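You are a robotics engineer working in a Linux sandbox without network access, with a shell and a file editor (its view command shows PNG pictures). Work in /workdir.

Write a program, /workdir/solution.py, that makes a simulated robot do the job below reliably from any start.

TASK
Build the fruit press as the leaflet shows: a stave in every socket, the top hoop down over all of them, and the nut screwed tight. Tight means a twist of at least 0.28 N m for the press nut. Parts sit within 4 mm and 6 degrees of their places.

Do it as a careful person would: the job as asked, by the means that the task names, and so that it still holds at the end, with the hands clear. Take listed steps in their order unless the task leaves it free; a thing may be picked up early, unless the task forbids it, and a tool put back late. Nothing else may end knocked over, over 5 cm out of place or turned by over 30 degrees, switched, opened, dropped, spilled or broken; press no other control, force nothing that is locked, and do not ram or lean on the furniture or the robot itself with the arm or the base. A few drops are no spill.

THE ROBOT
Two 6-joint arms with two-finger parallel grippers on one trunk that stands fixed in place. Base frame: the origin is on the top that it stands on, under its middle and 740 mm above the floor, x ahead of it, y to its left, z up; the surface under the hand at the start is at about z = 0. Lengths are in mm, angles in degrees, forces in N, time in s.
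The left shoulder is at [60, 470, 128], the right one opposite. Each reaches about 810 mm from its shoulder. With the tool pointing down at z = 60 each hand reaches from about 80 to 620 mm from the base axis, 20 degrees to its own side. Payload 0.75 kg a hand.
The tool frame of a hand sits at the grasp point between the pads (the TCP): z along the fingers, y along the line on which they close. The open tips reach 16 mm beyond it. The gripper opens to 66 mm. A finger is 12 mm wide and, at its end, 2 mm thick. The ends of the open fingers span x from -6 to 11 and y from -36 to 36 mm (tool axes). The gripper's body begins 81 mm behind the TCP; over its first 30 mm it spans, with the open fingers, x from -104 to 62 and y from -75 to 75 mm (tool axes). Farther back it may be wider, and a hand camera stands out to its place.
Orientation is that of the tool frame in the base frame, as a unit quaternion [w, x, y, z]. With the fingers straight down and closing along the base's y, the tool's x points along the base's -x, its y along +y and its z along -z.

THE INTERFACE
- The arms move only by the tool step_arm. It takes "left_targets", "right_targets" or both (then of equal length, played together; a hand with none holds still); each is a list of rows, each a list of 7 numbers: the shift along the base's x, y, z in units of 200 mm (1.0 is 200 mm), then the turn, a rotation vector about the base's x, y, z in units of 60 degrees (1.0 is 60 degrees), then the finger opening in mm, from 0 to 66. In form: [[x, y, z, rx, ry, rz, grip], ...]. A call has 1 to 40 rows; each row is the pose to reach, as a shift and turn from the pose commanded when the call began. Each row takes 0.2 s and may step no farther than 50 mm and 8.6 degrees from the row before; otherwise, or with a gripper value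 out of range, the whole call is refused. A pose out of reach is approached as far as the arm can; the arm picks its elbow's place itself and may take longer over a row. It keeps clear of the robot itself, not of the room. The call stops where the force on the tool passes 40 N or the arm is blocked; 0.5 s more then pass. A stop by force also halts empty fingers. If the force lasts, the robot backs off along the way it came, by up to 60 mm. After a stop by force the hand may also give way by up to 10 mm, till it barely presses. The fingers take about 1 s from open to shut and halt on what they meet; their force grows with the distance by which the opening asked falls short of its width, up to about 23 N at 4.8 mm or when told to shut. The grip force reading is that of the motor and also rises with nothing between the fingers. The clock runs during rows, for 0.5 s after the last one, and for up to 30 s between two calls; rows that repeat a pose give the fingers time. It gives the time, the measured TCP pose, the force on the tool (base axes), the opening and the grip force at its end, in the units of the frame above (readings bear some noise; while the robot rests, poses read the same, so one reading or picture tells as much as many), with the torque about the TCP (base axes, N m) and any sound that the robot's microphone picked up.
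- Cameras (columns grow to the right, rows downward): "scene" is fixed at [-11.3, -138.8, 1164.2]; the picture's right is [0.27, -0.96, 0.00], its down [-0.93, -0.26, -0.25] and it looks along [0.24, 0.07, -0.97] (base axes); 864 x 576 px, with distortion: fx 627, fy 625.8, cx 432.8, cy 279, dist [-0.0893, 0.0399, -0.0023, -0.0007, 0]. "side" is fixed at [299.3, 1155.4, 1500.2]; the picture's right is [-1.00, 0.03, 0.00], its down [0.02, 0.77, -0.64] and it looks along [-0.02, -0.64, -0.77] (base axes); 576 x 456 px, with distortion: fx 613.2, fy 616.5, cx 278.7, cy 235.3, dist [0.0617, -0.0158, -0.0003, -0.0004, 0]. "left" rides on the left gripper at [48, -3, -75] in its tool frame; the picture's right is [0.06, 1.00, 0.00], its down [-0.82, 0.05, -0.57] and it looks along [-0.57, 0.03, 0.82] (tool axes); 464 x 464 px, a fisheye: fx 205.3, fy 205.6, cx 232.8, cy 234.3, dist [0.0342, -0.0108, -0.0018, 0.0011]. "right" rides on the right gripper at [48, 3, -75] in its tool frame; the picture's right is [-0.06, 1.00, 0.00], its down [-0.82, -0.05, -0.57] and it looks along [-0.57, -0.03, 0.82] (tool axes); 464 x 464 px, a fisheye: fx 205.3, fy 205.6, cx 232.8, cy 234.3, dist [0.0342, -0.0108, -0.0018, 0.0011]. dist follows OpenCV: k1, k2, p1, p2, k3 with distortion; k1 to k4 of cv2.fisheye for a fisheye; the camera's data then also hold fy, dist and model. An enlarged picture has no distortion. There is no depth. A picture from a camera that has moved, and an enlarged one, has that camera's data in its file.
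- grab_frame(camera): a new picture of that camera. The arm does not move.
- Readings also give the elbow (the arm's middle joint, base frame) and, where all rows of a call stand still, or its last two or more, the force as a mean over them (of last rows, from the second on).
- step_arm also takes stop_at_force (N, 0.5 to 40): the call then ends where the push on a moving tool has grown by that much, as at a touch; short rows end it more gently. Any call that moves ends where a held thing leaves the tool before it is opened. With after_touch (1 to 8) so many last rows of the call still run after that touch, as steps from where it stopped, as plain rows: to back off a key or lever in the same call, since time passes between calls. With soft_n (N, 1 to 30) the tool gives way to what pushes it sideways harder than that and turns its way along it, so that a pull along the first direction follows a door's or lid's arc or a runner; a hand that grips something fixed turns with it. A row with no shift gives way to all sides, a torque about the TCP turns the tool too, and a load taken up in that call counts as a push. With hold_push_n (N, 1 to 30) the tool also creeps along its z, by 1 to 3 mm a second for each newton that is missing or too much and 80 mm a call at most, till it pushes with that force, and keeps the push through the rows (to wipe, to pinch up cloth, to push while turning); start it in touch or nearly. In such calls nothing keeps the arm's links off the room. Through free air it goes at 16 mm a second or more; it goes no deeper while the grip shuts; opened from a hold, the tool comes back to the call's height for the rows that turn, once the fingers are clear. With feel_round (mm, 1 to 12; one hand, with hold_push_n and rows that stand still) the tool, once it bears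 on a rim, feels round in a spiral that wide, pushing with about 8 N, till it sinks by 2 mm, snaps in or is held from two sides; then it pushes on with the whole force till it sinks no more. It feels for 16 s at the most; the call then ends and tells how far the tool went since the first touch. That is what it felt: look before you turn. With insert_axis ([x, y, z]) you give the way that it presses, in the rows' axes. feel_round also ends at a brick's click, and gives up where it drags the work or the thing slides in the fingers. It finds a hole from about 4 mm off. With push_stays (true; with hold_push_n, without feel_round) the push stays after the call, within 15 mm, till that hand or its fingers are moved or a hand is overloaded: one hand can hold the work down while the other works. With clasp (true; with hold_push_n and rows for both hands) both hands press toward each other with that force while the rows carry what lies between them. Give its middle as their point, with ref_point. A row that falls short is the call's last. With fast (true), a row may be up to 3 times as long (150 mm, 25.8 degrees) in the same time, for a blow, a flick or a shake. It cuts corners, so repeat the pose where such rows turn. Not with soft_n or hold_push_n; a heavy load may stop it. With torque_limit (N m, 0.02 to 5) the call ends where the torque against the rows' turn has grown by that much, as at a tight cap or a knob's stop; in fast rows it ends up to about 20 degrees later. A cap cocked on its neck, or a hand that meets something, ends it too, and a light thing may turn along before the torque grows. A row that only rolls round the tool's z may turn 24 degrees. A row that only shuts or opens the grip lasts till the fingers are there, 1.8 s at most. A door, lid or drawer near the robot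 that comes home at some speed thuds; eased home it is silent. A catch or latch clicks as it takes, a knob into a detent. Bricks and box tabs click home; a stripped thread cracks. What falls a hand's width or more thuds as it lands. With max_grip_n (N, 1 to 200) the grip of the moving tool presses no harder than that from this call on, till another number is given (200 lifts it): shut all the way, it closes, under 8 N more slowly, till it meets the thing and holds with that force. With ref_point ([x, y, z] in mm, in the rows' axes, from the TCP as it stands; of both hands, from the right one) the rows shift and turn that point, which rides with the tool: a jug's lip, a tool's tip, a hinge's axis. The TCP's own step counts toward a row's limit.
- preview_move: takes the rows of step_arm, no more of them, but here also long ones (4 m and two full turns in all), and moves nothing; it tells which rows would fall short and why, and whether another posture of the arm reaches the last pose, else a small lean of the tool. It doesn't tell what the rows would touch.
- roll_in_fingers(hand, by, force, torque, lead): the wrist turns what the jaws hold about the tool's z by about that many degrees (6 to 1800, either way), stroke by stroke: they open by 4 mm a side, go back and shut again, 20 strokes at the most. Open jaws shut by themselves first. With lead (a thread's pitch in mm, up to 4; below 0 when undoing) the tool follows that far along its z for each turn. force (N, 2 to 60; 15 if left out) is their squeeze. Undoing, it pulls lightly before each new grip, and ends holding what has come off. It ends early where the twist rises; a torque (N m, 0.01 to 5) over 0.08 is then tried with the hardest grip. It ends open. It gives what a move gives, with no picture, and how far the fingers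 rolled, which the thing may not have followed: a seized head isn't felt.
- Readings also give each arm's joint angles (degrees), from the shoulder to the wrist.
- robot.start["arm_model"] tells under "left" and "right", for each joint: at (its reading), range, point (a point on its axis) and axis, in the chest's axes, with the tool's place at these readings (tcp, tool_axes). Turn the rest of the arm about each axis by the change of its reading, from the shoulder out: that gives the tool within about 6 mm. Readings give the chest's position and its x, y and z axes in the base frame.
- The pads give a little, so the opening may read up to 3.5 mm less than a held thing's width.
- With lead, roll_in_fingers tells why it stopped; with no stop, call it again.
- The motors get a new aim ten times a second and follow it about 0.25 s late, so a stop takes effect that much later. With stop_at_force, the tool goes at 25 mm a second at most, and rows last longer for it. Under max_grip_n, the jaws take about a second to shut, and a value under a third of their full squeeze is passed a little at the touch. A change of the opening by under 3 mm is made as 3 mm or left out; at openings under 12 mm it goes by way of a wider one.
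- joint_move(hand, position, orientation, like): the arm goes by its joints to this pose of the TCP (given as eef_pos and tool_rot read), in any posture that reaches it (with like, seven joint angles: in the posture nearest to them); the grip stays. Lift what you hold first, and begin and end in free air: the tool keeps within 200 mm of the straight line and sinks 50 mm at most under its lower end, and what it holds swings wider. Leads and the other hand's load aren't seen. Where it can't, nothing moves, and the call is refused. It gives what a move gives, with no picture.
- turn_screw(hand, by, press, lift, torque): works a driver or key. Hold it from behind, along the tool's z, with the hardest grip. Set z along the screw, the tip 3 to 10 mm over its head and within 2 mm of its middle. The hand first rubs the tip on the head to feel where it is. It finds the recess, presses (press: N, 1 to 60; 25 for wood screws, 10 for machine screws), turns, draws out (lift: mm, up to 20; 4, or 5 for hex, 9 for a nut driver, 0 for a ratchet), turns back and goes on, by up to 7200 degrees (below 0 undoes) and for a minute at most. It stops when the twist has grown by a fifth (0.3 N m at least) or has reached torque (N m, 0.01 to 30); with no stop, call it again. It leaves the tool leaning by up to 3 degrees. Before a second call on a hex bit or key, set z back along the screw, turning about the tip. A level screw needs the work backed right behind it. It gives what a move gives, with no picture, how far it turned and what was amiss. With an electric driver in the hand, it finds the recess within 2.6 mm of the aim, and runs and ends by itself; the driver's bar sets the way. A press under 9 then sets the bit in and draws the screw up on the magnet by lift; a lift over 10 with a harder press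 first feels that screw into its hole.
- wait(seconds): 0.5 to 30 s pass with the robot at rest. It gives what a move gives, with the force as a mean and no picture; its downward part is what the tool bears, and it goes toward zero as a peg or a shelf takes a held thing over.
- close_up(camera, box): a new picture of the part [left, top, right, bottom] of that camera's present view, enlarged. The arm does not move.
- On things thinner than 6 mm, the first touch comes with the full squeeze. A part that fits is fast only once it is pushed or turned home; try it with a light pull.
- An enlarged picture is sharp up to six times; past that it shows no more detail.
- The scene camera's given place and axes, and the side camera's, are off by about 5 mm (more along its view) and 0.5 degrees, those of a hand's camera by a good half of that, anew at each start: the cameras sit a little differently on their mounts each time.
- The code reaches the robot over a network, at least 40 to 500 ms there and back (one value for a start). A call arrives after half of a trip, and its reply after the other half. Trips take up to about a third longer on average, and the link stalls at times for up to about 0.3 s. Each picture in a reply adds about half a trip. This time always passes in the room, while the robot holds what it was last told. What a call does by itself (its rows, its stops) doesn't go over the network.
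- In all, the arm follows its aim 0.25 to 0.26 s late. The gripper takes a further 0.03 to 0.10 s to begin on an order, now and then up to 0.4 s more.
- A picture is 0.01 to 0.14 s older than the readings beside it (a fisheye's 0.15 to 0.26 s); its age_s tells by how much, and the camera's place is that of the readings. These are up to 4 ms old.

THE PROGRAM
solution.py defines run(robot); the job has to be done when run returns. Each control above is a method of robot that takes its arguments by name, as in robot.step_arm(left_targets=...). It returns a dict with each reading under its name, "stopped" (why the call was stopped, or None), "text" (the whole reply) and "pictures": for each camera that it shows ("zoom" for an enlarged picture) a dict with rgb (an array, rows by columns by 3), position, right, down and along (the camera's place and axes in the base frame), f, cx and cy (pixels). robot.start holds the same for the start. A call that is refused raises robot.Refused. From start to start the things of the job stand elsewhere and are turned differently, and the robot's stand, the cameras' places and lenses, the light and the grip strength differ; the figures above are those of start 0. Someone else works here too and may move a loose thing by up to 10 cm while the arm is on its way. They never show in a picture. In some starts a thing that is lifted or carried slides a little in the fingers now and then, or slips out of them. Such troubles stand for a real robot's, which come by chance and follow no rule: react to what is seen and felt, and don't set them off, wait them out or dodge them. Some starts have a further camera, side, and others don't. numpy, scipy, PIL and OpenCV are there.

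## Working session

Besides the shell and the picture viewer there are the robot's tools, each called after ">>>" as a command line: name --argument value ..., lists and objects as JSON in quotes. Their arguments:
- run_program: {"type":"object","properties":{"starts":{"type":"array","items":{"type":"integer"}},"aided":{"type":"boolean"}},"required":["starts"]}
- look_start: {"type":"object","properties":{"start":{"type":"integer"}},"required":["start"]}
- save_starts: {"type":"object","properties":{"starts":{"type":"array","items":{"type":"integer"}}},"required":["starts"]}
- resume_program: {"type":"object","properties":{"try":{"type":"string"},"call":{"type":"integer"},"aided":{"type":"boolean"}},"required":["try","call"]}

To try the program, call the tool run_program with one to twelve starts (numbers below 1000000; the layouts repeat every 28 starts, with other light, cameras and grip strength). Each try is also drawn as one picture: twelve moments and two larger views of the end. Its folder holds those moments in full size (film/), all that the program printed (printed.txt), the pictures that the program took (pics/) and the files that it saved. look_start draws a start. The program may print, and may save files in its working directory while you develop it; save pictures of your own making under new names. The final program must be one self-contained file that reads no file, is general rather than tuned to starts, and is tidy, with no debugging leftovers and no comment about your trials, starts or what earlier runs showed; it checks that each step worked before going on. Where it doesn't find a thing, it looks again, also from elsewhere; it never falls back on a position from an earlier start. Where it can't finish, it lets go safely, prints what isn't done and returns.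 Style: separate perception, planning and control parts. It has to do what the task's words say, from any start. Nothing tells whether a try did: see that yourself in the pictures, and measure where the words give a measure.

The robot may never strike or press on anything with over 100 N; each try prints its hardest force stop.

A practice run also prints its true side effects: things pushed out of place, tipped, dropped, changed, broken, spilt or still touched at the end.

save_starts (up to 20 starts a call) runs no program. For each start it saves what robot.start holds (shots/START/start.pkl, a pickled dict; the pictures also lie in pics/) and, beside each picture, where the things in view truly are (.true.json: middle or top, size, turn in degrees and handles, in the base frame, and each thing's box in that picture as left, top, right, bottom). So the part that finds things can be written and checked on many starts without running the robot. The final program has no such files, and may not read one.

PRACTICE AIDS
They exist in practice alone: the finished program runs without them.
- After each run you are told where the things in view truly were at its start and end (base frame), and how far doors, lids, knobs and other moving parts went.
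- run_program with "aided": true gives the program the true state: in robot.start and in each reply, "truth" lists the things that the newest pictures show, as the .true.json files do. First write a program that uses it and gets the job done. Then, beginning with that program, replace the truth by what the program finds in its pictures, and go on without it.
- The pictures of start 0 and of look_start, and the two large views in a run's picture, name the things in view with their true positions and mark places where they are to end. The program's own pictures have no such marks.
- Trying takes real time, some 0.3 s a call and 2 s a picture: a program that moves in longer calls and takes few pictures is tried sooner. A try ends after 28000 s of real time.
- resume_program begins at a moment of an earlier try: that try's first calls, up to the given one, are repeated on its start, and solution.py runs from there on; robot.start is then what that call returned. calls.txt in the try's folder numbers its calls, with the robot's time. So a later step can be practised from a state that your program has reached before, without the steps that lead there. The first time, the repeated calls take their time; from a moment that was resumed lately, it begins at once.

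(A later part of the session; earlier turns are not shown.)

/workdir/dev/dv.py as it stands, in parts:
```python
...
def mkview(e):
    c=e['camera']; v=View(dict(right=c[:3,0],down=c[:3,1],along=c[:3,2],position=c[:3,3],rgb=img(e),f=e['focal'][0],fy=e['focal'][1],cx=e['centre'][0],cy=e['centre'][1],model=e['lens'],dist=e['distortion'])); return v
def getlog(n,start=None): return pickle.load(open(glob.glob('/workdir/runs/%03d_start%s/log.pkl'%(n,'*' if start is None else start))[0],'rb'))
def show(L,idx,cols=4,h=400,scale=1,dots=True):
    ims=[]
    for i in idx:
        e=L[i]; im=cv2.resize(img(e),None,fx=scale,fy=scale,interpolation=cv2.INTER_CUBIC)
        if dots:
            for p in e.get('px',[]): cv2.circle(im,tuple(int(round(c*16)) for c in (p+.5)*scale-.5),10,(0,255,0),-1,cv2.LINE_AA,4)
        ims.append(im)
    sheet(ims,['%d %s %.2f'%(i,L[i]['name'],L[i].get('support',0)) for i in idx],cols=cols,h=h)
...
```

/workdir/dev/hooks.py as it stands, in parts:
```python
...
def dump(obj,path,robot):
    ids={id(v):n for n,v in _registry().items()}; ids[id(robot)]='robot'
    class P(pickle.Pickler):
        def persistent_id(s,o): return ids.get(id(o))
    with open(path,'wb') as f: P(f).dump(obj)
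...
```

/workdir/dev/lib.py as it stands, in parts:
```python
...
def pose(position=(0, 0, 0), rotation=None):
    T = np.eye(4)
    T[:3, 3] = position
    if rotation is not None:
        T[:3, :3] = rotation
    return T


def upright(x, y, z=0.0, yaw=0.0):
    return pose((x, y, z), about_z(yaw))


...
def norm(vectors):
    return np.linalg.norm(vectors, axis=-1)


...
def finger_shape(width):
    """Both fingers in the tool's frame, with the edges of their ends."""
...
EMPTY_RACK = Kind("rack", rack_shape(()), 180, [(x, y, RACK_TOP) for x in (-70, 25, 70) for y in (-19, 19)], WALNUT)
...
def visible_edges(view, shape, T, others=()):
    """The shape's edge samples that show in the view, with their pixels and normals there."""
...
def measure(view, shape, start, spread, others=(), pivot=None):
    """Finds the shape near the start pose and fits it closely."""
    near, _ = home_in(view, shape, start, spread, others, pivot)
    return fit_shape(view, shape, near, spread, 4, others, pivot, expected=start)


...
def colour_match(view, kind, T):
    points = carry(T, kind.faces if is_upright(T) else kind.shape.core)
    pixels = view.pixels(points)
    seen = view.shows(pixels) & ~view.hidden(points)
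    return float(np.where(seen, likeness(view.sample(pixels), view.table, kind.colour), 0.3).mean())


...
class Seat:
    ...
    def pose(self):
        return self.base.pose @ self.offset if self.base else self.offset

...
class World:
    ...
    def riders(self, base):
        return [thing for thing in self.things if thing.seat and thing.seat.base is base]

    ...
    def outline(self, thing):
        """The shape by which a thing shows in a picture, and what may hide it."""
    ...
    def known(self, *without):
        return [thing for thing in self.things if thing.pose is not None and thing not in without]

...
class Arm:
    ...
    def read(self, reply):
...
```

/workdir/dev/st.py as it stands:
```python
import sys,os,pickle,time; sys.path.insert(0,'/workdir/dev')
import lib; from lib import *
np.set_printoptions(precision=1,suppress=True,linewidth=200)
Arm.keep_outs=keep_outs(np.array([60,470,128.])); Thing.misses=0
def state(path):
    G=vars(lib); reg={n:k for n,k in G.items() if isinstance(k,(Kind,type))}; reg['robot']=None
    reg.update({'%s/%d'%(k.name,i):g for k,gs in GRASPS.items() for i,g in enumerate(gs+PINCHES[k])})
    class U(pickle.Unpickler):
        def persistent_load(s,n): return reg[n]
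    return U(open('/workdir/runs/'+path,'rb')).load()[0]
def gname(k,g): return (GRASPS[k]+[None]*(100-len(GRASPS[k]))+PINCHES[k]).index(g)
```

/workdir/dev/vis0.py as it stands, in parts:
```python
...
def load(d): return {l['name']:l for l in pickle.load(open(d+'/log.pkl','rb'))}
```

```bash
cd /workdir; cat > /tmp/t.py <<'EOF'
from dv import *
import re,lib
rows=[]
for d in sorted(glob.glob('/workdir/runs/0[23]*_start*')):
    n=int(os.path.basename(d)[:3]) if (os:=__import__('os')) else 0
    if n not in (25,29,30,35): continue
    L=pickle.load(open(d+'/log.pkl','rb')); txt=open(d+'/log.txt').read().split('\n')
    table=None; search=None
    for a,b in zip(txt,txt[1:]):
        m=re.match(r'\s+#(\d+) candidates',a)
        if m: search=int(m.group(1)); table=None
        m=re.match(r'\s+#(\d+) (\w+) ([\d.]+) n(\d+)',a)
        if m and search is not None and int(m.group(1))-search<=5 and m.group(2) in ('RACK','EMPTY_RACK','LEAFLET','TOP_HOOP','LOWER_HOOP','PLATE','STRAINER','BLOCK','NUT','WASHER','STAVE') and getattr(lib,m.group(2)).name==L[search]['name'][7:] and L[int(m.group(1))]['call']-L[search]['call']==int(m.group(1))-search:
            e=L[int(m.group(1))]; k=getattr(lib,m.group(2)); v=mkview(e)
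            if table is None: table=mkview(L[search]).table
            v.table=table; col=colour_match(v,k,e['pose']); tot=len(visible_edges(v,k.shape,e['pose'])[0])
            rows.append((k.name,os.path.basename(d),int(m.group(1)),L[search]['lens'],e['support'],col,int(m.group(4))/max(tot,1),'FOUND' in b,e['pose'][:2,3].round()))
pickle.dump(rows,open('/tmp/rows.pkl','wb'))
for k in sorted({r[0] for r in rows}):
    R=sorted([r for r in rows if r[0]==k],key=lambda r:r[6]*r[5]**.5)
    print(k,len(R))
    for r in R:
        if r[6]*r[5]**.5<0.76 and r[4]>0.45: print('   %s #%d %s sup %.2f col %.2f all %.2f score %.2f'%(r[1],r[2],r[3],r[4],r[5],r[6],r[6]*r[5]**.5),r[7],r[8])
EOF
cd dev; export OMP_NUM_THREADS=1 PYTHONPATH=/workdir/dev:$PYTHONPATH; python3 /tmp/t.py
```

```text
leaflet 27
   029_start44 #9 radial sup 0.79 col 0.92 all 0.79 score 0.76 True [ 543. -119.]
lower hoop 27
press block 66
   035_start45 #220 radial sup 0.46 col 0.50 all 0.46 score 0.32 False [136. 624.]
   035_start45 #21 radial sup 0.65 col 0.89 all 0.39 score 0.37 True [129. 630.]
   035_start45 #201 radial sup 0.58 col 0.90 all 0.41 score 0.39 True [129. 630.]
   035_start45 #234 radial sup 0.61 col 0.89 all 0.43 score 0.40 True [129. 630.]
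   035_start45 #217 radial sup 0.60 col 0.96 all 0.42 score 0.41 True [129. 630.]
   025_start37 #21 radial sup 0.57 col 0.55 all 0.57 score 0.42 True [ 226. -437.]
   035_start45 #72 radial sup 0.55 col 0.89 all 0.45 score 0.43 True [129. 630.]
   029_start50 #21 radial sup 0.86 col 1.00 all 0.48 score 0.48 True [435.  33.]
press nut 34
   035_start80 #46 fisheye sup 0.51 col 0.19 all 0.30 score 0.13 False [334. 329.]
   035_start80 #71 fisheye sup 0.62 col 1.00 all 0.43 score 0.43 True [108. 410.]
   029_start52 #256 radial sup 0.67 col 0.88 all 0.67 score 0.63 True [179. 651.]
   029_start52 #23 radial sup 0.72 col 0.88 all 0.72 score 0.67 True [209. 711.]
press plate 27
rack 54
   030_start36 #7 radial sup 0.68 col 0.80 all 0.68 score 0.61 True [293. 181.]
   035_start80 #7 radial sup 0.72 col 0.80 all 0.72 score 0.64 True [415. 272.]
strainer disc 28
   035_start49 #17 radial sup 0.74 col 1.00 all 0.74 score 0.74 True [ 100. -154.]
top hoop 38
   030_start36 #11 radial sup 0.98 col 0.75 all 0.78 score 0.67 True [ 237. -505.]
washer 27
```

```bash
cd /workdir/dev; export OMP_NUM_THREADS=1 PYTHONPATH=/workdir/dev:$PYTHONPATH; cat > /tmp/t.py <<'EOF'
from dv import *
L=[]
for n,s,i in ((35,80,71),(35,80,70),(35,80,7),(35,45,21),(25,37,21),(29,52,23),(35,49,17),(35,80,21)):
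    L.append(getlog(n,s)[i])
show(L,range(8),cols=4,h=300)
EOF
python3 /tmp/t.py; sed -n 52,135p ../runs/035_start80/log.txt | grep -v "RIMS\|PRESS" | tr -s ' ' | cut -c1-170 | head -50
```

```text
 go l [-85.2 110.6 249.1] lean 34.7 w65.9 c24 t48 +1 
 go l [ -0.6 69.3 250.9] lean 19.3 w65.9 c26 t54 +1 
 go l [-142.1 -22. 289.9] lean 0.3 w65.9 c28 t59 +1 
 grip l [-142. -22.1 290.1] lean 0.3 w65.9 c29 t60 +1 
 #43 candidates press nut [(354, 255, 167), (290, 351, 160), (333, 331, 30)] 0.6s
 #44 NUT 0.42 n68 [-0.1 0. 0.9 1.3 0.7 5.4]
 #45 NUT 0.36 n89 [ 0.1 -0. 1. 1.3 1.5 2.2]
 #46 NUT 0.51 n86 [ 0. -0.1 -1.4 0.6 -1.9 -3.4]
 grip r [-180. -602.1 270.9] lean 4.0 w44.0 c34 t64 +1 
 #47 other 1.00 n58 [-0.1 0. 0.1 -0.6 -1.1 -2. ]
 grip r [-179.9 -602.7 270.9] lean 4.0 w65.9 c36 t65 +1 
 go l [-170.6 339.4 281.2] lean 5.0 w65.9 c37 t70 +1 
 go r [-26.9 -66.4 240.8] lean 21.1 w65.9 c38 t77 +1 
 go r [ 6.9 -92.6 248.4] lean 25.0 w65.9 c40 t83 +1 
 go r [ -54.8 -130.2 249.5] lean 34.7 w65.9 c42 t90 +1 
 go r [-67.5 -54.2 243.8] lean 24.0 w65.9 c44 t96 +1 
 go r [-142.7 -240.7 289.3] lean 0.2 w65.9 c46 t103 +1 
 grip r [-142.9 -241.6 289.1] lean 0.5 w65.9 c47 t104 +1 
 #65 candidates press nut [(162, 64, 12), (364, 8, 63), (269, 27, 152)] 0.5s
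 #66 NUT 0.31 n84 [ 0.1 -0.1 -0.3 1.7 -0.3 0.3]
 #67 NUT 0.23 n30 [-0. -0. 0.7 -0.8 0.1 -5.2]
 #68 NUT 0.16 n44 [ 0.1 0.2 -1.1 3.2 -2.9 -1.3]
 go r [-174.5 -596.5 283. ] lean 6.6 w65.9 c52 t111 +1 
 go l [-92.5 188.7 289.4] lean 0.3 w65.9 c53 t114 +1 
 grip l [-92.5 188.5 289.5] lean 0.3 w65.9 c54 t116 +1 
 #69 RACK 0.96 n321 [-0.2 -0.1 -0.1 5.2 2.8 4.1]
 #70 candidates press nut [(107, 411, 57), (69, 389, 21), (100, 382, 34), (467, 316, 19), (127, 518, 88)] 0.7s
 #71 NUT 0.62 n121 [ 0.1 -0. 0.8 0.8 -1. -3.6]
 FOUND press nut [108. 409.6 0. ] yaw 58 lean 0
CHECKPOINT call 56
MOVE strainer disc left grasp 2 cost 4.5 drop 66 from [244. -85.1 0. ] to [ 0. 0. 40.] (2.3s)
 go l [ -69.1 -218.5 74.2] lean 10.1 w65.9 c57 t125 +1 
 grip l [ -69.6 -219. 75.1] lean 10.1 w55.9 c58 t126 +1 
 #72 STRAINER 0.90 n309 [-0.1 -0. -0. 2.6 5.2 -0.6]
 slide l [ -67.8 -212.9 44.7] lean 10.1 w55.9 c60 t128 +1 [-0. 0.1 0.2 0.7 -0.5 -1.4]
 slide l [ -67.6 -213.7 23.4] lean 10.0 w55.9 c61 t130 +1 [-0.2 0. 0.2 0.5 0.4 -0.1]
 #73 STRAINER 0.87 n261 [ 0. -0.1 0. -0.1 0.3 0.1]
 trim l [ -65.1 -214. 23.8] lean 10.8 w55.9 c67 t136 +5 [ 0.5 0.7 -0.4 -2.2 1. -2.4]
 grip l [ -65.6 -213.8 23.6] lean 10.7 w25.4 c68 t137 +1 
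 slide l [ -66.7 -210. 26.2] lean 0.4 w25.4 c69 t139 +1 [-0.5 -0.1 0. 0.4 -1. 5.1]
 #74 STRAINER 0.85 n211 [ 0. -0. 0. 0. -0.4 0.3]
 see_load l [ -66.7 -210.3 26.5] lean 0.4 w25.4 c70 t139 +1 [ 0.6 -0.8 0.4 1.1 -0.1 2.3]
 go l [ 5. -59.8 216.3] lean 0.1 w25.4 c71 t144 +1 
 #75 STRAINER 0.89 n220 [ 0. -0.1 0. -0.3 0.2 0.1]
 see_load l [ 4.7 -59.6 216.4] lean 0.1 w25.4 c72 t144 +1 [ 0.6 -0.8 0.4 1.2 -0.1 2.3]
 slide l [ -1.5 -0.7 207.4] lean 0.3 w25.4 c74 t148 +1 [-0. -0.3 -0.1 1.4 0.7 0.6]
 slide l [ -0.8 0.2 199. ] lean 1.0 w25.4 c75 t149 +1 [ 0.1 0.1 0.3 0.3 0.7 -0.6]
 trim l [ -0.8 1.1 198.7] lean 0.9 w25.4 c78 t152 +3 [-0.1 0.1 0.1 0.2 -0.2 -0.2]
 peck=True l [ 1. -0.2 182.8] lean 1.3 w25.4 c79 t154 +5 
 slide l [ 0.4 0.6 106.9] lean 0.1 w25.4 c80 t157 +1 [-0.1 -0. -0.1 -0.4 -0.5 -0.9]
```

View /workdir/v/a.png

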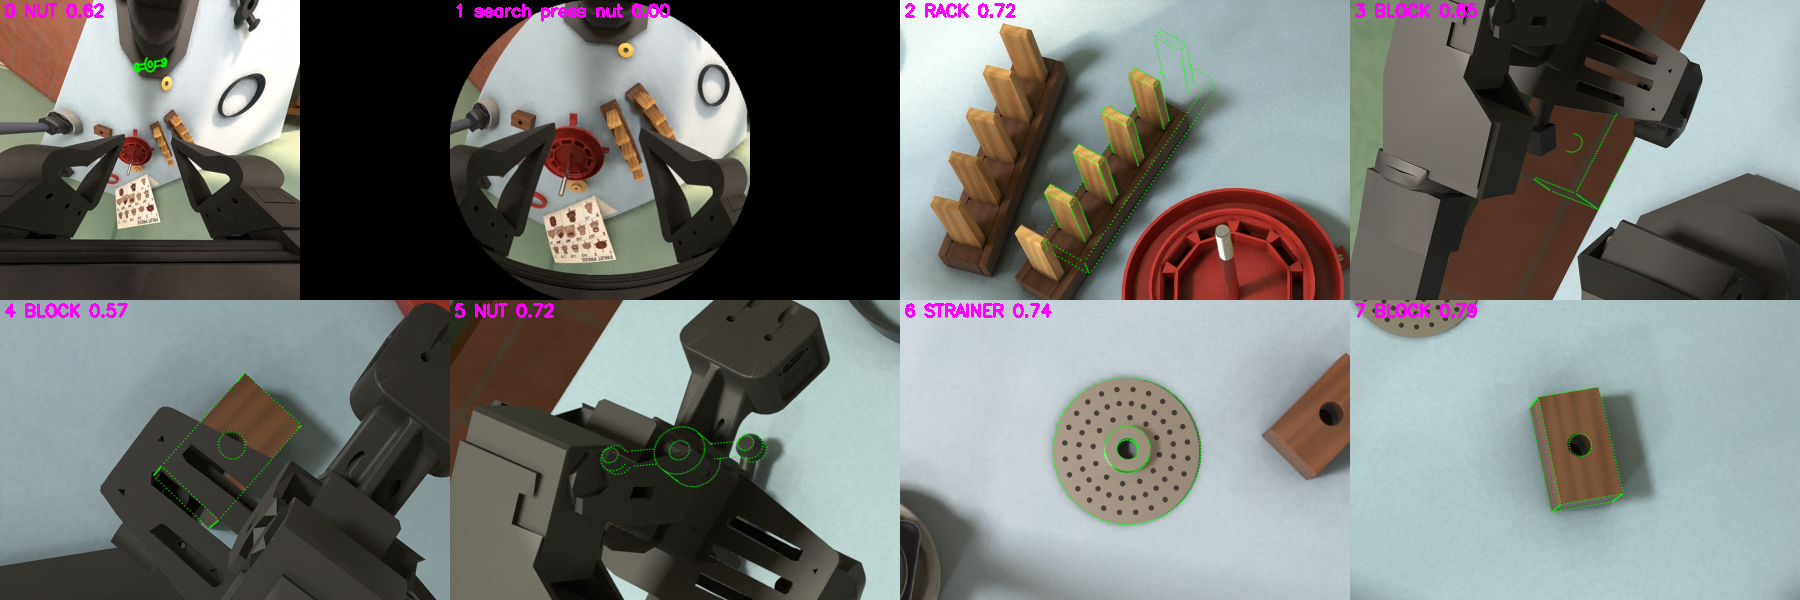

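```bash
cd /workdir/dev; export OMP_NUM_THREADS=1 PYTHONPATH=/workdir/dev:$PYTHONPATH; cat > /tmp/t.py <<'EOF'
from dv import *
from st import state
import re,os,json
for run in sys.argv[1:]:
    d='/workdir/runs/'+run; L=pickle.load(open(d+'/log.pkl','rb')); txt=open(d+'/log.txt').read().split('\n'); out=[]
    for i,l in enumerate(txt):
        if l.startswith('CHECKPOINT'): ck=l.split()[-1]
        if l.startswith('MOVE stave'):
            m=next((re.match(r'\s+#(\d+) (\w+) ',x) for x in txt[i+1:i+6] if x.startswith('    #')),None)
            if not m or m.group(2) not in ('other','RACK'): continue
            e=L[int(m.group(1))]; w=state(run+'/state_%s.pkl'%ck).world
            rack=min((t for t in w.known() if t.kind is EMPTY_RACK),key=lambda t:norm(t.pose[:3,3]-e['start'][:3,3])); shape,others=w.outline(rack)
            v=mkview(e); v.screens=[(finger_shape(e['width']),e['screens'][0])]
            f=[measure(v,shape,e['start']@upright(x,0),e['spread'],others) for x in (0,45,-45)]
            out.append('%d:%s'%(len(w.riders(rack)),'/'.join('%.2f'%g.support for g in f)))
    print(run,' '.join(out),flush=True)
EOF
(python3 /tmp/t.py 035_start80 030_start36 035_start45 035_start47 035_start48 > /tmp/o1.txt &); python3 /tmp/t.py 035_start49 035_start53 035_start54 030_start43 030_start30; sleep 5; cat /tmp/o1.txt
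python3 - <<'EOF'
import json,glob,numpy as np
P=[]
for s in range(28):
    for t in json.load(open(glob.glob('/workdir/shots/%d/pics/*scene*.true.json'%s)[0]))['things']: P.append((*t['centre'][:2],s,t['name']))
for k in (0,1):
    Q=sorted(P,key=lambda p:p[k]); print(Q[:3],Q[-3:])
EOF
```

```text
035_start49 5:0.93/0.94/0.76 4:0.94/0.88/0.76 3:0.95/0.69/0.65 5:0.89/0.72/0.69 2:0.96/0.55/0.57 1:0.96/0.56/0.56 4:0.93/0.68/0.68 3:0.86/0.62/0.61 2:0.97/0.63/0.68 1:0.98/0.58/0.72
035_start53 5:0.96/0.79/0.93 5:0.92/0.81/0.71 4:0.96/0.74/0.70 3:0.96/0.70/0.67 2:0.95/0.67/0.61 1:0.96/0.71/0.57 4:0.95/0.71/0.75 3:0.97/0.66/0.65 2:0.95/0.66/0.57 1:0.97/0.58/0.58
035_start54 5:0.97/0.78/0.82 5:0.95/0.75/0.74 4:0.96/0.61/0.66 3:0.98/0.72/0.79 2:0.97/0.67/0.72 1:0.98/0.65/0.69 4:0.95/0.69/0.68 3:0.93/0.70/0.65 2:0.92/0.67/0.59 1:0.96/0.67/0.55
030_start43 5:0.98/0.77/0.75 4:0.96/0.75/0.73 3:0.96/0.75/0.72 5:0.91/0.75/0.73 2:0.97/0.69/0.66 4:0.96/0.76/0.69 1:0.98/0.66/0.64 3:0.97/0.76/0.71 2:0.99/0.75/0.66 1:0.99/0.73/0.59
030_start30 5:0.93/0.75/0.71 4:0.94/0.73/0.66 3:0.96/0.71/0.65 2:0.94/0.67/0.63 5:0.97/0.75/0.75 1:0.96/0.63/0.57 4:0.97/0.72/0.70 3:0.89/0.64/0.64 2:0.97/0.66/0.66 1:0.98/0.69/0.57
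035_start80 5:0.75/0.93/0.58 5:0.96/0.76/0.75 4:0.96/0.74/0.71 4:0.74/0.85/0.54 3:0.90/0.68/0.68 3:0.69/0.80/0.47 2:0.95/0.70/0.64 1:0.94/0.82/0.65 2:0.70/0.84/0.45 2:0.86/0.60/0.71 2:0.81/0.64/0.72 1:0.90/0.66/0.68 1:0.86/0.70/0.75 1:0.71/0.62/0.72
030_start36 5:0.93/0.73/0.75 4:0.94/0.72/0.75 3:0.96/0.72/0.74 5:0.73/0.91/0.56 5:0.91/0.71/0.72 4:0.86/0.62/0.65 2:0.96/0.67/0.70 1:0.95/0.62/0.64 3:0.85/0.59/0.62 2:0.91/0.65/0.67 1:0.95/0.61/0.71
035_start45 5:0.99/0.76/0.83 4:0.93/0.69/0.73 3:0.99/0.70/0.69 2:0.99/0.69/0.73 1:0.99/0.62/0.65 5:0.94/0.72/0.81 4:0.90/0.62/0.66 3:0.84/0.59/0.59 2:0.91/0.59/0.66 1:0.95/0.55/0.66
035_start47 5:0.94/0.79/0.94 5:0.92/0.74/0.71 4:0.88/0.66/0.65 3:0.85/0.64/0.59 4:0.96/0.73/0.83 3:0.96/0.68/0.70 2:0.92/0.67/0.61 2:0.94/0.64/0.65 1:0.97/0.72/0.61 1:0.93/0.57/0.62
035_start48 5:0.94/0.77/0.76 4:0.94/0.72/0.70 5:0.94/0.75/0.72 4:0.93/0.69/0.67 3:0.93/0.68/0.64 2:0.95/0.61/0.59 1:0.97/0.60/0.57 3:0.88/0.65/0.62 2:0.92/0.62/0.62 1:0.98/0.71/0.58
[(10.0, -89.0, 6, 'press block'), (43.0, -302.0, 5, 'press block'), (59.0, -234.0, 16, 'top hoop')] [(526.0, 258.0, 5, 'lower hoop'), (544.0, 293.0, 1, 'lower hoop'), (566.0, 356.0, 0, 'lower hoop')]
[(303.0, -613.0, 5, 'top hoop'), (235.0, -539.0, 17, 'press block'), (329.0, -518.0, 15, 'top hoop')] [(520.0, 517.0, 13, 'lower hoop'), (442.0, 601.0, 16, 'lower hoop'), (406.0, 633.0, 24, 'lower hoop')]
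```

```bash
cd /workdir; ls; wc -l src/*.py; ls dev; cat src/42_search.py
```

```text
dev
pics
runs
shots
solution.py
src
start0
v
    30 src/00_head.py
   265 src/10_geometry.py
   166 src/20_parts.py
   136 src/30_kinematics.py
   175 src/40_camera.py
   204 src/42_search.py
   151 src/44_rummage.py
   199 src/50_planning.py
   517 src/52_moves.py
   191 src/60_control.py
   243 src/65_rig.py
   340 src/70_job.py
  2617 total
P0.pkl
V0.pkl
bases.py
brief.sh
build.py
colstat.py
dry.py
dv.py
e_nut.py
e_prev.py
e_survey.py
e_x.py
ed.py
err.pkl
err.py
err2.py
fit1.py
fit2.py
fit3.py
fit4.py
fit5.py
fit6.py
fit7.py
fitgeo.py
geo.py
geo2.py
go.sh
grip_rect.py
helpers.py
hooks.py
leaflets.pkl
lib.py
plot.py
reach.py
servo_fit.py
sheet.py
src_run012
src_run016
src_run017
src_run020
src_run023
src_run025
src_run029
st.py
sum.sh
t1.py
t10.py
t2.py
t3.py
t4.py
t5.py
t6.py
t7.py
t8.py
t9.py
tcal.py
tdiag.py
tfall.py
tfind.py
tplan.py
trum.py
tsurvey.py
vis0.py
x0.py
x1.py
# =============================================================================
# Perception: finding things
# =============================================================================

BINS = 8
SEEN, SURE = 0.5, 0.75


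def edge_fields(image):
    """For each of a few directions of an edge's normal, how near each pixel is to such an edge."""
    image = cv2.GaussianBlur(image, (0, 0), 0.6)
    dx, dy = cv2.Sobel(image, -1, 1, 0) / 8, cv2.Sobel(image, -1, 0, 1) / 8
    brightness = cv2.blur(image.mean(2), (7, 7))
    ways = [(float(np.cos(a)), float(np.sin(a))) for a in np.arange(BINS) * np.pi / BINS]
    strengths = [contrast(dx * x + dy * y, brightness) for x, y in ways]
    strongest = np.max(strengths, axis=0)
    fields = []
    for (x, y), strength in zip(np.round(ways).astype(int), strengths):
        across = np.zeros((3, 3), np.uint8)
        across[1, 1] = across[1 + y, 1 + x] = across[1 - y, 1 - x] = 1
        crest = (strength >= cv2.dilate(strength, across)) & (strength > 0.94 * strongest)
        marks = (np.clip((strength - 0.012) / 0.06, 0, 1) * crest).astype(np.float32)
        fields.append(cv2.GaussianBlur(cv2.dilate(marks, np.ones((3, 3))), (0, 0), 0.9))
    return np.array(fields)


def direction_bins(normals):
    return np.round(np.arctan2(normals[..., 1], normals[..., 0]) / np.pi * BINS).astype(int) % BINS


def agreement(view, shrink, points, normals):
    """Mean nearness to an edge of the shrunk picture, for each row of points."""
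    level = max(0, round(2 * np.log2(shrink)))
    size = np.round(view.size / 2 ** (level / 2)).astype(int)
    if level not in view.fields:
        view.fields[level] = edge_fields(cv2.resize(view.image, size, interpolation=cv2.INTER_AREA))
    pixels = view.pixels(points)
    x, y = np.moveaxis(((pixels + 0.5) * size / view.size).astype(int).clip(0, size - 1), -1, 0)
    return np.where(view.shows(pixels, 0), view.fields[level][direction_bins(normals), y, x], 0.25).mean(-1)


def home_in(view, shape, start, spread, others=(), pivot=None):
    """The pose within about twice the spread (three turns, three shifts) whose edges agree best."""
    rng = np.random.default_rng(0)
    pivot = start[:3, 3] if pivot is None else pivot
    edges, _, normals = visible_edges(view, shape, start, others)
    if len(edges) < 12:
        return start, 0.0
    points, normals = carry(start, thinned(edges[:, 0], 160)) - pivot, thinned(normals, 160)
    middle = points.mean(0) + pivot
    lever = np.radians(norm(points).mean())
    spread, scale = np.asarray(spread, float), view.scale_at(middle)
    steps = np.r_[np.zeros((1, 6)), rng.normal(size=(2500, 6)) * spread]
    blur = max(spread[3:].max() / 3, 1.5 / scale)
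    while True:
        for _ in range(2):
            turns = Rotation.from_rotvec(steps[:, :3], degrees=True).as_matrix()
            moved = points @ turns.transpose(0, 2, 1) + (pivot + steps[:, 3:])[:, None]
            scores = agreement(view, blur * scale / 1.5, moved, normals)
            order = np.argsort(0.004 * ((steps / spread) ** 2).sum(1) - scores)[:40]
            best, score = steps[order[0]], scores[order[0]]
            jitter = rng.normal(size=(40, 16, 6)) * np.minimum(spread / 2, 0.5 * blur / np.r_[[lever] * 3, 1, 1, 1])
            jitter[:, :, 3:] += rng.normal(size=(40, 16, 1)) * np.minimum(spread[3:] / 2, 1.5 * blur) * unit(middle - view.eye)
            jitter[:, 0] = 0
            steps = (steps[order][:, None] + jitter).reshape(-1, 6)
        if blur * scale < 3.2:
            return nudged(start, best, pivot), score
        blur /= 2


def measure(view, shape, start, spread, others=(), pivot=None):
    """Finds the shape near the start pose and fits it closely."""
    near, _ = home_in(view, shape, start, spread, others, pivot)
    return fit_shape(view, shape, near, spread, 4, others, pivot, expected=start)


def table_grid(x_range, y_range, step):
    x, y = np.meshgrid(np.arange(*x_range, step), np.arange(*y_range, step))
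    return np.stack([x, y, 0.0 * x], -1)


def table_colour(view):
    """The usual colour of the table top in this picture."""
    pixels = view.pixels(table_grid((0, 600), (-600, 600), 12))
    colours = view.sample(pixels[view.shows(pixels)])
    warmth = np.log((colours[:, 0] + 6) / (colours[:, 2] + 6))
    colours = colours[warmth <= np.median(warmth)]
    return np.median(colours[colours.sum(1) >= np.percentile(colours.sum(1), 30)], axis=0)


def likeness(colours, table, ranges):
    """From 0 to 1: how well colours fall into ranges of warmth, greenness and lightness."""
    red, green, blue = np.moveaxis(np.log((colours + 6) / (table + 6)), -1, 0)
    features = red - blue, green - (red + blue) / 2, (red + green + blue) / 3
    outside = sum((np.maximum(np.maximum(low - value, value - high), 0) / slack) ** 2
                  for value, (low, high), slack in zip(features, ranges, (0.12, 0.04, 0.2)))
    return np.exp(-0.5 * outside)


def colour_match(view, kind, T):
    points = carry(T, kind.faces if is_upright(T) else kind.shape.core)
    pixels = view.pixels(points)
    seen = view.shows(pixels) & ~view.hidden(points)
    return float(np.where(seen, likeness(view.sample(pixels), view.table, kind.colour), 0.3).mean())


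def conviction(view, kind, fit):
    """From 0 to 1: how well both edges and colour speak for a fit."""
    return fit.support * np.sqrt(colour_match(view, kind, fit.pose))


def sweep(view, kind, area):
    """Likely poses of a thing that stands on the table within the area's x and y ranges, the likeliest first.

    The picture is laid flat at the heights of the thing's upper edges and faces,
    where trying every place is a matter of shifting it.
    """
    edges = kind.shape.edges[np.abs(kind.shape.edges[:, 1, 2]) < 0.1]
    for eye in circle(400, 1000, 4):
        edges = edges[~kind.shape.hides(edges[:, 0], eye, -0.25)]
    edges = thinned(edges, 80)
    size = norm(edges[:, 0, :2]).max()
    step = float(np.clip(size / 25, 2.0, 8))
    rim = int(size / step) + 2
    grid = table_grid(*[(low - rim * step, high + rim * step) for low, high in area], step)
    rows, columns = np.array(grid.shape[:2]) - 2 * rim
    smooth = cv2.GaussianBlur(view.image, (0, 0), 0.35 * step * view.scale_at(grid.mean((0, 1))))

    @functools.cache
    def laid(level):
        pixels = view.pixels(grid + UP * 10 * level)
        return view.sample(pixels, smooth), view.shows(pixels)

    @functools.cache
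    def fields(level):
        return np.where(laid(level)[1], edge_fields(laid(level)[0]), np.float32(0.25))

    @functools.cache
    def colour(level):
        return np.where(laid(level)[1], likeness(laid(level)[0], view.table, kind.colour), 0.3).astype(np.float32)

    def gathered(points, layer):
        total = np.zeros((rows, columns), np.float32)
        for i, (x, y, level) in enumerate(np.round(points / (step, step, 10)).astype(int)):
            total += layer(i, level)[rim + y:rim + y + rows, rim + x:rim + x + columns]
        return total / len(points)

    best, yaws = np.zeros((2, rows, columns), np.float32)
    for yaw in np.arange(*kind.yaws, np.degrees(2.5 * step / size)):
        R = about_z(yaw)
        bins = direction_bins(np.cross(edges[:, 1] @ R.T, UP))
        scores = (gathered(edges[:, 0] @ R.T, lambda i, level: fields(level)[bins[i]])
                  * np.sqrt(gathered(kind.faces @ R.T, lambda i, level: colour(level))))
        yaws[scores > best] = yaw
        best = np.maximum(best, scores)
    while best.max() > 0.12:
        row, column = np.unravel_index(best.argmax(), best.shape)
        yield upright(*grid[rim + row, rim + column], yaws[row, column])
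        cv2.circle(best, (int(column), int(row)), rim // 2, 0, -1)


def candidates(view, kind, area, possible=lambda T: True):
    """Possible poses at which the picture may show such a thing on the table, the surest first."""
    poses = itertools.islice(filter(possible, itertools.islice(sweep(view, kind, area), 40)), 5)
    side = max(3.0, kind.shape.bounds[1] / 25)
    fits = [measure(view, kind.shape, T, (0.4, 0.4, 3, side, side, 3)) for T in poses]
    scores = [conviction(view, kind, fit) for fit in fits]
    return [fits[i].pose for i in np.argsort(scores)[::-1] if scores[i] > 0.15]


def misplacement(view, shoulders):
    """What has to be done to the given pose of a fixed camera for the arms' feet to show where they stand."""
    fit = measure(view, foot_plates(shoulders), np.eye(4), (0.1, 0.1, 0.5, 10, 10, 8))
    return inverse(fit.pose) if fit.support > 0.4 else np.eye(4)


def fit_press(view, start, spread, yaws, others=()):
    """Fits the press by its round rims first, and then by its sockets and feet at the best of these yaws."""
    def worth(T):
        edges, _, normals = visible_edges(view, PRESS.shape, T, others)
        return agreement(view, 1.5, carry(T, edges[:, 0]), normals) + 0.05 * colour_match(view, FEET, T) if len(edges) else 0

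    pivot = carry(start, (0, 0, 60))
    T = measure(view, RIMS, start, (*spread[:2], 0.01, *spread[3:]), others, pivot).pose
    T = max((T @ upright(0, 0, 0, yaw) for yaw in yaws), key=worth)
    return measure(view, PRESS.shape, T, (0.7, 0.7, 1, 1.5, 1.5, 3), others, pivot)


def seek_press(view, T, others):
    """Fits the press when the camera may be some centimetres and degrees off."""
    places = itertools.islice(sweep(view, PRESS, [(value - 70, value + 70) for value in T[:2, 3]]), 1)
    starts = [T] + [upright(*U[:2, 3], 0, yaw_of(T)) for U in places]
    return max((fit_press(view, start, (3, 3, 0, 8, 8, 10), np.arange(-14, 15, 1.5), others) for start in starts),
               key=lambda fit: fit.support)


def confirm(view, kind, start, others=()):
    """The pose near the start at which an enlarged picture shows the thing, or None."""
    close = view.closer(carry(start, kind.shape.frame(10)))
    if kind is PRESS:
        fit = fit_press(close, start, kind.spread(start, 0.6, 2, 2, 6), np.arange(-90, 90, 1.5))
    else:
        fit = measure(close, kind.shape, start, kind.spread(start, 0.6, 2, 2.3, 6), others)
    return fit.pose if fit.count > 40 and fit.support > 0.55 and conviction(close, kind, fit) > 0.35 else None
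```

```bash
cd /workdir; cat src/65_rig.py
```

```text
# =============================================================================
# Control: getting about and looking
# =============================================================================

PARKED = np.array([0.0, -55.0, 120.0, 0.0, 110.0, 0.0])
TABLE = (-60, 760), (-720, 720)
LOOKOUTS = [np.array([x, y * side, 90.0]) for x, y in ((170, 110), (420, 120), (220, 320), (420, 380), (260, 520))
            for side in (1, -1)]


class Rig:
    """Both arms with their cameras.  One arm works at a time, while the other is folded away."""

    def __init__(self, robot):
        self.robot = robot
        self.arms = [Arm(robot, "left"), Arm(robot, "right")]
        self.world = World(self.arms)
        self.scene_error = None

    def nearest(self, point):
        return min(self.arms, key=lambda arm: norm(point - arm.linkage.shoulder))

    def go(self, arm, q):
        """Goes to a posture by a free way.  If there is none, or it is stopped, it gets clear for the next try."""
        points, point, other = hand_skin(arm.width), PAD, self.world.other(arm)
        if arm.load:
            points, point = np.r_[points, carry(arm.in_hand, part_skin(arm.load.kind))], arm.in_hand[:3, 3]
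        obstacles = self.world.obstacles() + arm_solids(other, other.q, other.width) + other.burden
        try:
            arm.follow(route(arm, q, points, point, obstacles), rest=2)
        except Setback:
            arm.slide(shifted(arm.tool, way_clear(arm, points, obstacles)), free=False)
            raise
        if not arm.in_step:
            arm.fall_in_step()

    def park(self, arm):
        if np.abs(arm.q - PARKED).max() > 5:
            self.go(arm, PARKED)

    def travel(self, arm, q):
        self.park(self.world.other(arm))
        self.go(arm, q)

    def hover(self, arm, T, point):
        """Travels to a tool pose, leaning back about a point of the tool if the reach asks for it."""
        self.travel(arm, leaning(arm, T, carry(T, point))[0])

    def see_fingers(self, arm):
        """Measures where the camera sits against the fingertips."""
        arm.grip(44)
        view = arm.look(carry(arm.tool, [(3, -30, 16), (3, 30, 16), (15, -40, -15), (15, 40, -15)]))
        view.screens = []
        fit = measure(view, finger_shape(arm.width), arm.tool, (0.4, 0.4, 0.4, 3, 3, 3), pivot=carry(arm.tool, (0, 0, 16)))
        if fit.support > SEEN:
            arm.calibration.seat = inverse(fit.pose) @ view.camera
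        arm.grip(66)

    def see_press(self, arm):
        """Takes the arm's bearings from the press, if it is seen."""
        press, view = self.world.press, arm.look()
        shape, others = self.world.outline(press)
        pivot, spread = carry(press.pose, (0, 0, 60)), np.array([0.4, 0.4, 0.4, 2.2, 2.2, 2.2])
        if arm.calibration.is_made:
            fit = measure(view, shape, press.pose, spread, others + arm.burden, pivot)
            if fit.support < SURE:
                wide = measure(view, shape, press.pose, 3 * spread, others + arm.burden, pivot)
                fit = wide if wide.support > fit.support + 0.07 else fit
        else:
            fit = seek_press(view, press.pose, others)
        if fit.support > SEEN:
            arm.calibration.add_sighting(arm.q, press.pose @ inverse(fit.pose) @ view.camera, fit.information, pivot)
        return fit.support > SEEN

    def calibrate(self, arm):
        """Looks at the press from four postures, unless that has been done."""
        if arm.calibration.is_made:
            return
        self.see_fingers(arm)
        for tilt, roll, side in ((15, 0, 0), (20, 80, 12), (35, -10, 0), (15, -80, -12), (25, 40, -8), (5, -40, 8), (0, 0, 0)):
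            self.travel(arm, overlook(arm, carry(self.world.press.pose, (0, 0, 50)), tilt, roll, side))
            if self.see_press(arm) and arm.calibration.is_made:
                return
        raise Setback(f"the {arm.hand} hand's camera does not see the press")

    def see(self, arm, shape, starts, spread, others=(), pivot=None, is_possible=lambda T: True):
        """The pose of a shape near one of the starts, or None.  In doubt it looks again, three times as widely."""
        best = Fit(None)
        for spread in (np.array(spread), 3 * np.array(spread)):
            view = arm.look(carry(starts[0], shape.frame(2 * spread[3])))
            for start in starts:
                fit = measure(view, shape, start, spread, others, pivot)
                best = fit if fit.support > best.support and is_possible(fit.pose) else best
                if best.support > SURE:
                    return best.pose
        return best.pose if best.support > SEEN else None

    def see_load(self, arm):
        """Measures how the part sits in the fingers, in which it may have swung."""
        kind, others = arm.load.kind, self.world.standing()
        if path := unveiling(arm, others):
            arm.follow(path, free=False)
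        pivot, taken = carry(arm.tool, PAD), arm.tool @ inverse(arm.grasp.tool)
        swung = [nudged(taken, np.r_[arm.tool[:3, 1] * angle, 0, 0, 0], pivot) for angle in (0, 15, -15, 30, -30, 50, -50)]
        for starts in ([arm.load_pose], swung) if arm.is_holding else ():
            T = self.see(arm, kind.shape, starts, kind.spread(arm.load_pose, 3, 2, 1.5, 1.5), others, pivot, arm.could_hold)
            if T is not None:
                arm.in_hand = inverse(arm.tool) @ T
                return
        raise Setback(f"the {kind.name} is not seen in the hand")

    def locate(self, arm, thing, lean, side, height=3.0):
        """Measures a thing's pose anew.  One that is not seen is lost, unless it is on the spindle."""
        shape, others = self.world.outline(thing)
        spread = thing.kind.spread(thing.pose, lean, max(1.5, side / 2), side, height)
        may_be_turned = thing.kind in (BLOCK, NUT) and not thing.seat and not thing.is_astray
        T = self.see(arm, shape, turned(thing.pose, 30)[:6 if may_be_turned else 1], spread, others + arm.burden)
        if T is None:
            if not (thing.seat and thing.seat.on_spindle):
                self.world.lose(thing)
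            raise Setback(f"the {thing.kind.name} is not seen where it should be")
        self.world.place(thing, T)

    def scene(self):
        """The scene camera's view with both arms folded away."""
        for arm in self.arms:
            self.park(arm)
        view = camera_view(self.robot, "scene")
        if self.scene_error is None:
            self.scene_error = misplacement(view, [arm.linkage.shoulder for arm in self.arms])
        view.camera = self.scene_error @ view.camera
        return view

    def view_from(self, arm, q, point):
        """The view of a hand's camera in a posture, lined up with the press or rack that is near the point."""
        self.travel(arm, q)
        arm.grip(66)
        view = arm.look()
        bases = [thing for thing in self.world.known() if thing.kind in (PRESS, EMPTY_RACK)]
        for base in sorted(bases, key=lambda base: norm(base.pose[:3, 3] - point))[:1]:
            shape, others = self.world.outline(base)
            fit = measure(view, shape, base.pose, (0.7, 0.7, 1, 4, 4, 3), others, base.kind.middle(base.pose))
            if fit.support > SEEN and norm(base.pose[:3, 3] - point) < 250:
                view.camera = base.pose @ inverse(fit.pose) @ view.camera
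        return view

    def glance(self, point):
        """The view of the nearer hand's camera over a point."""
        arm = self.nearest(point)
        if self.world.press.pose is not None:
            self.calibrate(arm)
        return self.view_from(arm, overlook(arm, point * (1, 1, 0) + UP * 90), point)


class Finder(Rig):
    """Keeps track of where the things are."""

    def lookouts(self, near):
        """Views of the table with the area that each covers: the scene camera's, then the hands', the nearest first."""
        yield self.screened(self.scene()), TABLE
        for point in sorted(LOOKOUTS, key=lambda point: norm(point - near)):
            with contextlib.suppress(Setback):
                area = [(max(low, value - 270), min(high, value + 270)) for value, (low, high) in zip(point, TABLE)]
                yield self.screened(self.glance(point)), area

    def spot(self, thing, view, area):
        """Looks in one view for a thing that stands on the table."""
        world, kind = self.world, thing.kind
        for start in candidates(view, kind, area, functools.partial(world.has_room, kind)):
            T = confirm(view, kind, start, world.standing())
            if T is not None and world.has_room(kind, flat(T)):
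                return world.place(thing, flat(T))

    def screened(self, view):
        """The view without the robot and the leaflet, whose outlines and drawings could pass for parts."""
        arms = [arm for arm in self.arms if norm(arm.tool[:3, 3] - view.eye) > 150]
        view.screens += self.world.fixed + [solid for arm in arms for solid in arm_solids(arm, arm.q, arm.width)]
        view.screens += [(LEAFLET.shape, thing.pose) for thing in self.world.known() if thing.kind is LEAFLET]
        return view

    def haunts(self, thing):
        """Views in which to look for a part that may have fallen, each with a place and some poses that are worth a try."""
        world, kind, place = self.world, thing.kind, thing.kind.middle(thing.last_pose)
        seats = [seat.pose for seat in world.vacant(kind) if norm((seat.pose - thing.last_pose)[:2, 3]) < 30]
        yield self.scene(), place, seats[:2] + [thing.last_pose]
        for T in candidates(self.screened(self.scene()), kind, TABLE, functools.partial(world.has_room, kind))[:2]:
            if norm((T[:3, 3] - place)[:2]) > 0.7 * RUMMAGE_REACH:
                yield self.scene(), T[:3, 3], [T]
        with contextlib.suppress(Setback):
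            yield self.glance(place), place, seats[:2]
        for point in sorted(LOOKOUTS, key=lambda point: norm(point - place)):
            yield self.scene(), point, []
            with contextlib.suppress(Setback):
                yield self.glance(point), point, []

    def second_look(self, kind, pairs, eye):
        """Looks from close by at a part for which a view from the eye gave (score, pose) pairs.  Gives the best such pair."""
        def best(pairs, default=(0, None)):
            return max([default] + [pair for pair in pairs if self.world.could_lie(kind, pair[1])], key=lambda pair: pair[0])

        poses = distinct(kind, [T for score, T in pairs if score > pairs[0][0] - 0.25], 4)
        middle, known = kind.middle(poses[0]), self.world.standing()
        view = self.screened(self.view_from(*best_overlook(self.world, kind, poses[0]), middle))
        starts = [shifted(T, unit(middle - eye) * depth) for T in poses for depth in (0, 14, -14, 28, -28)]
        found = best(scored(view.closer(carry(poses[0], kind.shape.frame(30))), kind, starts, 5, known))
        return found if found[0] > SURE else best(itertools.chain(*suspects(view, kind, middle, known)), found)

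    def trace(self, thing):
        """Looks for a part that may lie any way up, first round its last place.  The longer it takes, the less proof is asked."""
        score, T = 0, None
        for count, (view, centre, starts) in enumerate(self.haunts(thing)):
            for pairs in suspects(self.screened(view), thing.kind, centre, self.world.standing(), starts)[:3]:
                if score <= SURE:
                    with contextlib.suppress(Setback):
                        score, T = max((score, T), self.second_look(thing.kind, pairs, view.eye), key=lambda pair: pair[0])
            if score > max(SEEN, SURE - 0.05 * count):
                return self.world.place_fallen(thing, T)

    def find(self, things):
        """Looks for things from one lookout after another till all are found."""
        for thing in things:
            if thing.handled:
                self.trace(thing)
        standing = [thing for thing in things if not thing.handled]
        places = [thing.last_pose[:3, 3] for thing in standing if thing.last_pose is not None]
        for view, area in self.lookouts(places[0] if places else np.zeros(3)) if standing else ():
            for thing in standing:
                if thing.pose is None:
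                    self.spot(thing, view, area)
            if all(thing.pose is not None for thing in standing):
                return
        for thing in standing:
            if thing.pose is None and thing.last_pose is not None and thing.kind in GRASPS:
                self.trace(thing)

    def review(self):
        """Checks that the loose parts are still where they were, and looks anew for those that aren't or have fallen."""
        world, view = self.world, self.screened(self.scene())
        parts = [thing for thing in world.known() if thing.kind in GRASPS and not thing.seat]
        gone = [part for part in parts if part.is_astray or confirm(view, part.kind, part.pose, world.standing(part)) is None]
        for part in gone:
            world.lose(part)
        self.find(gone)
```

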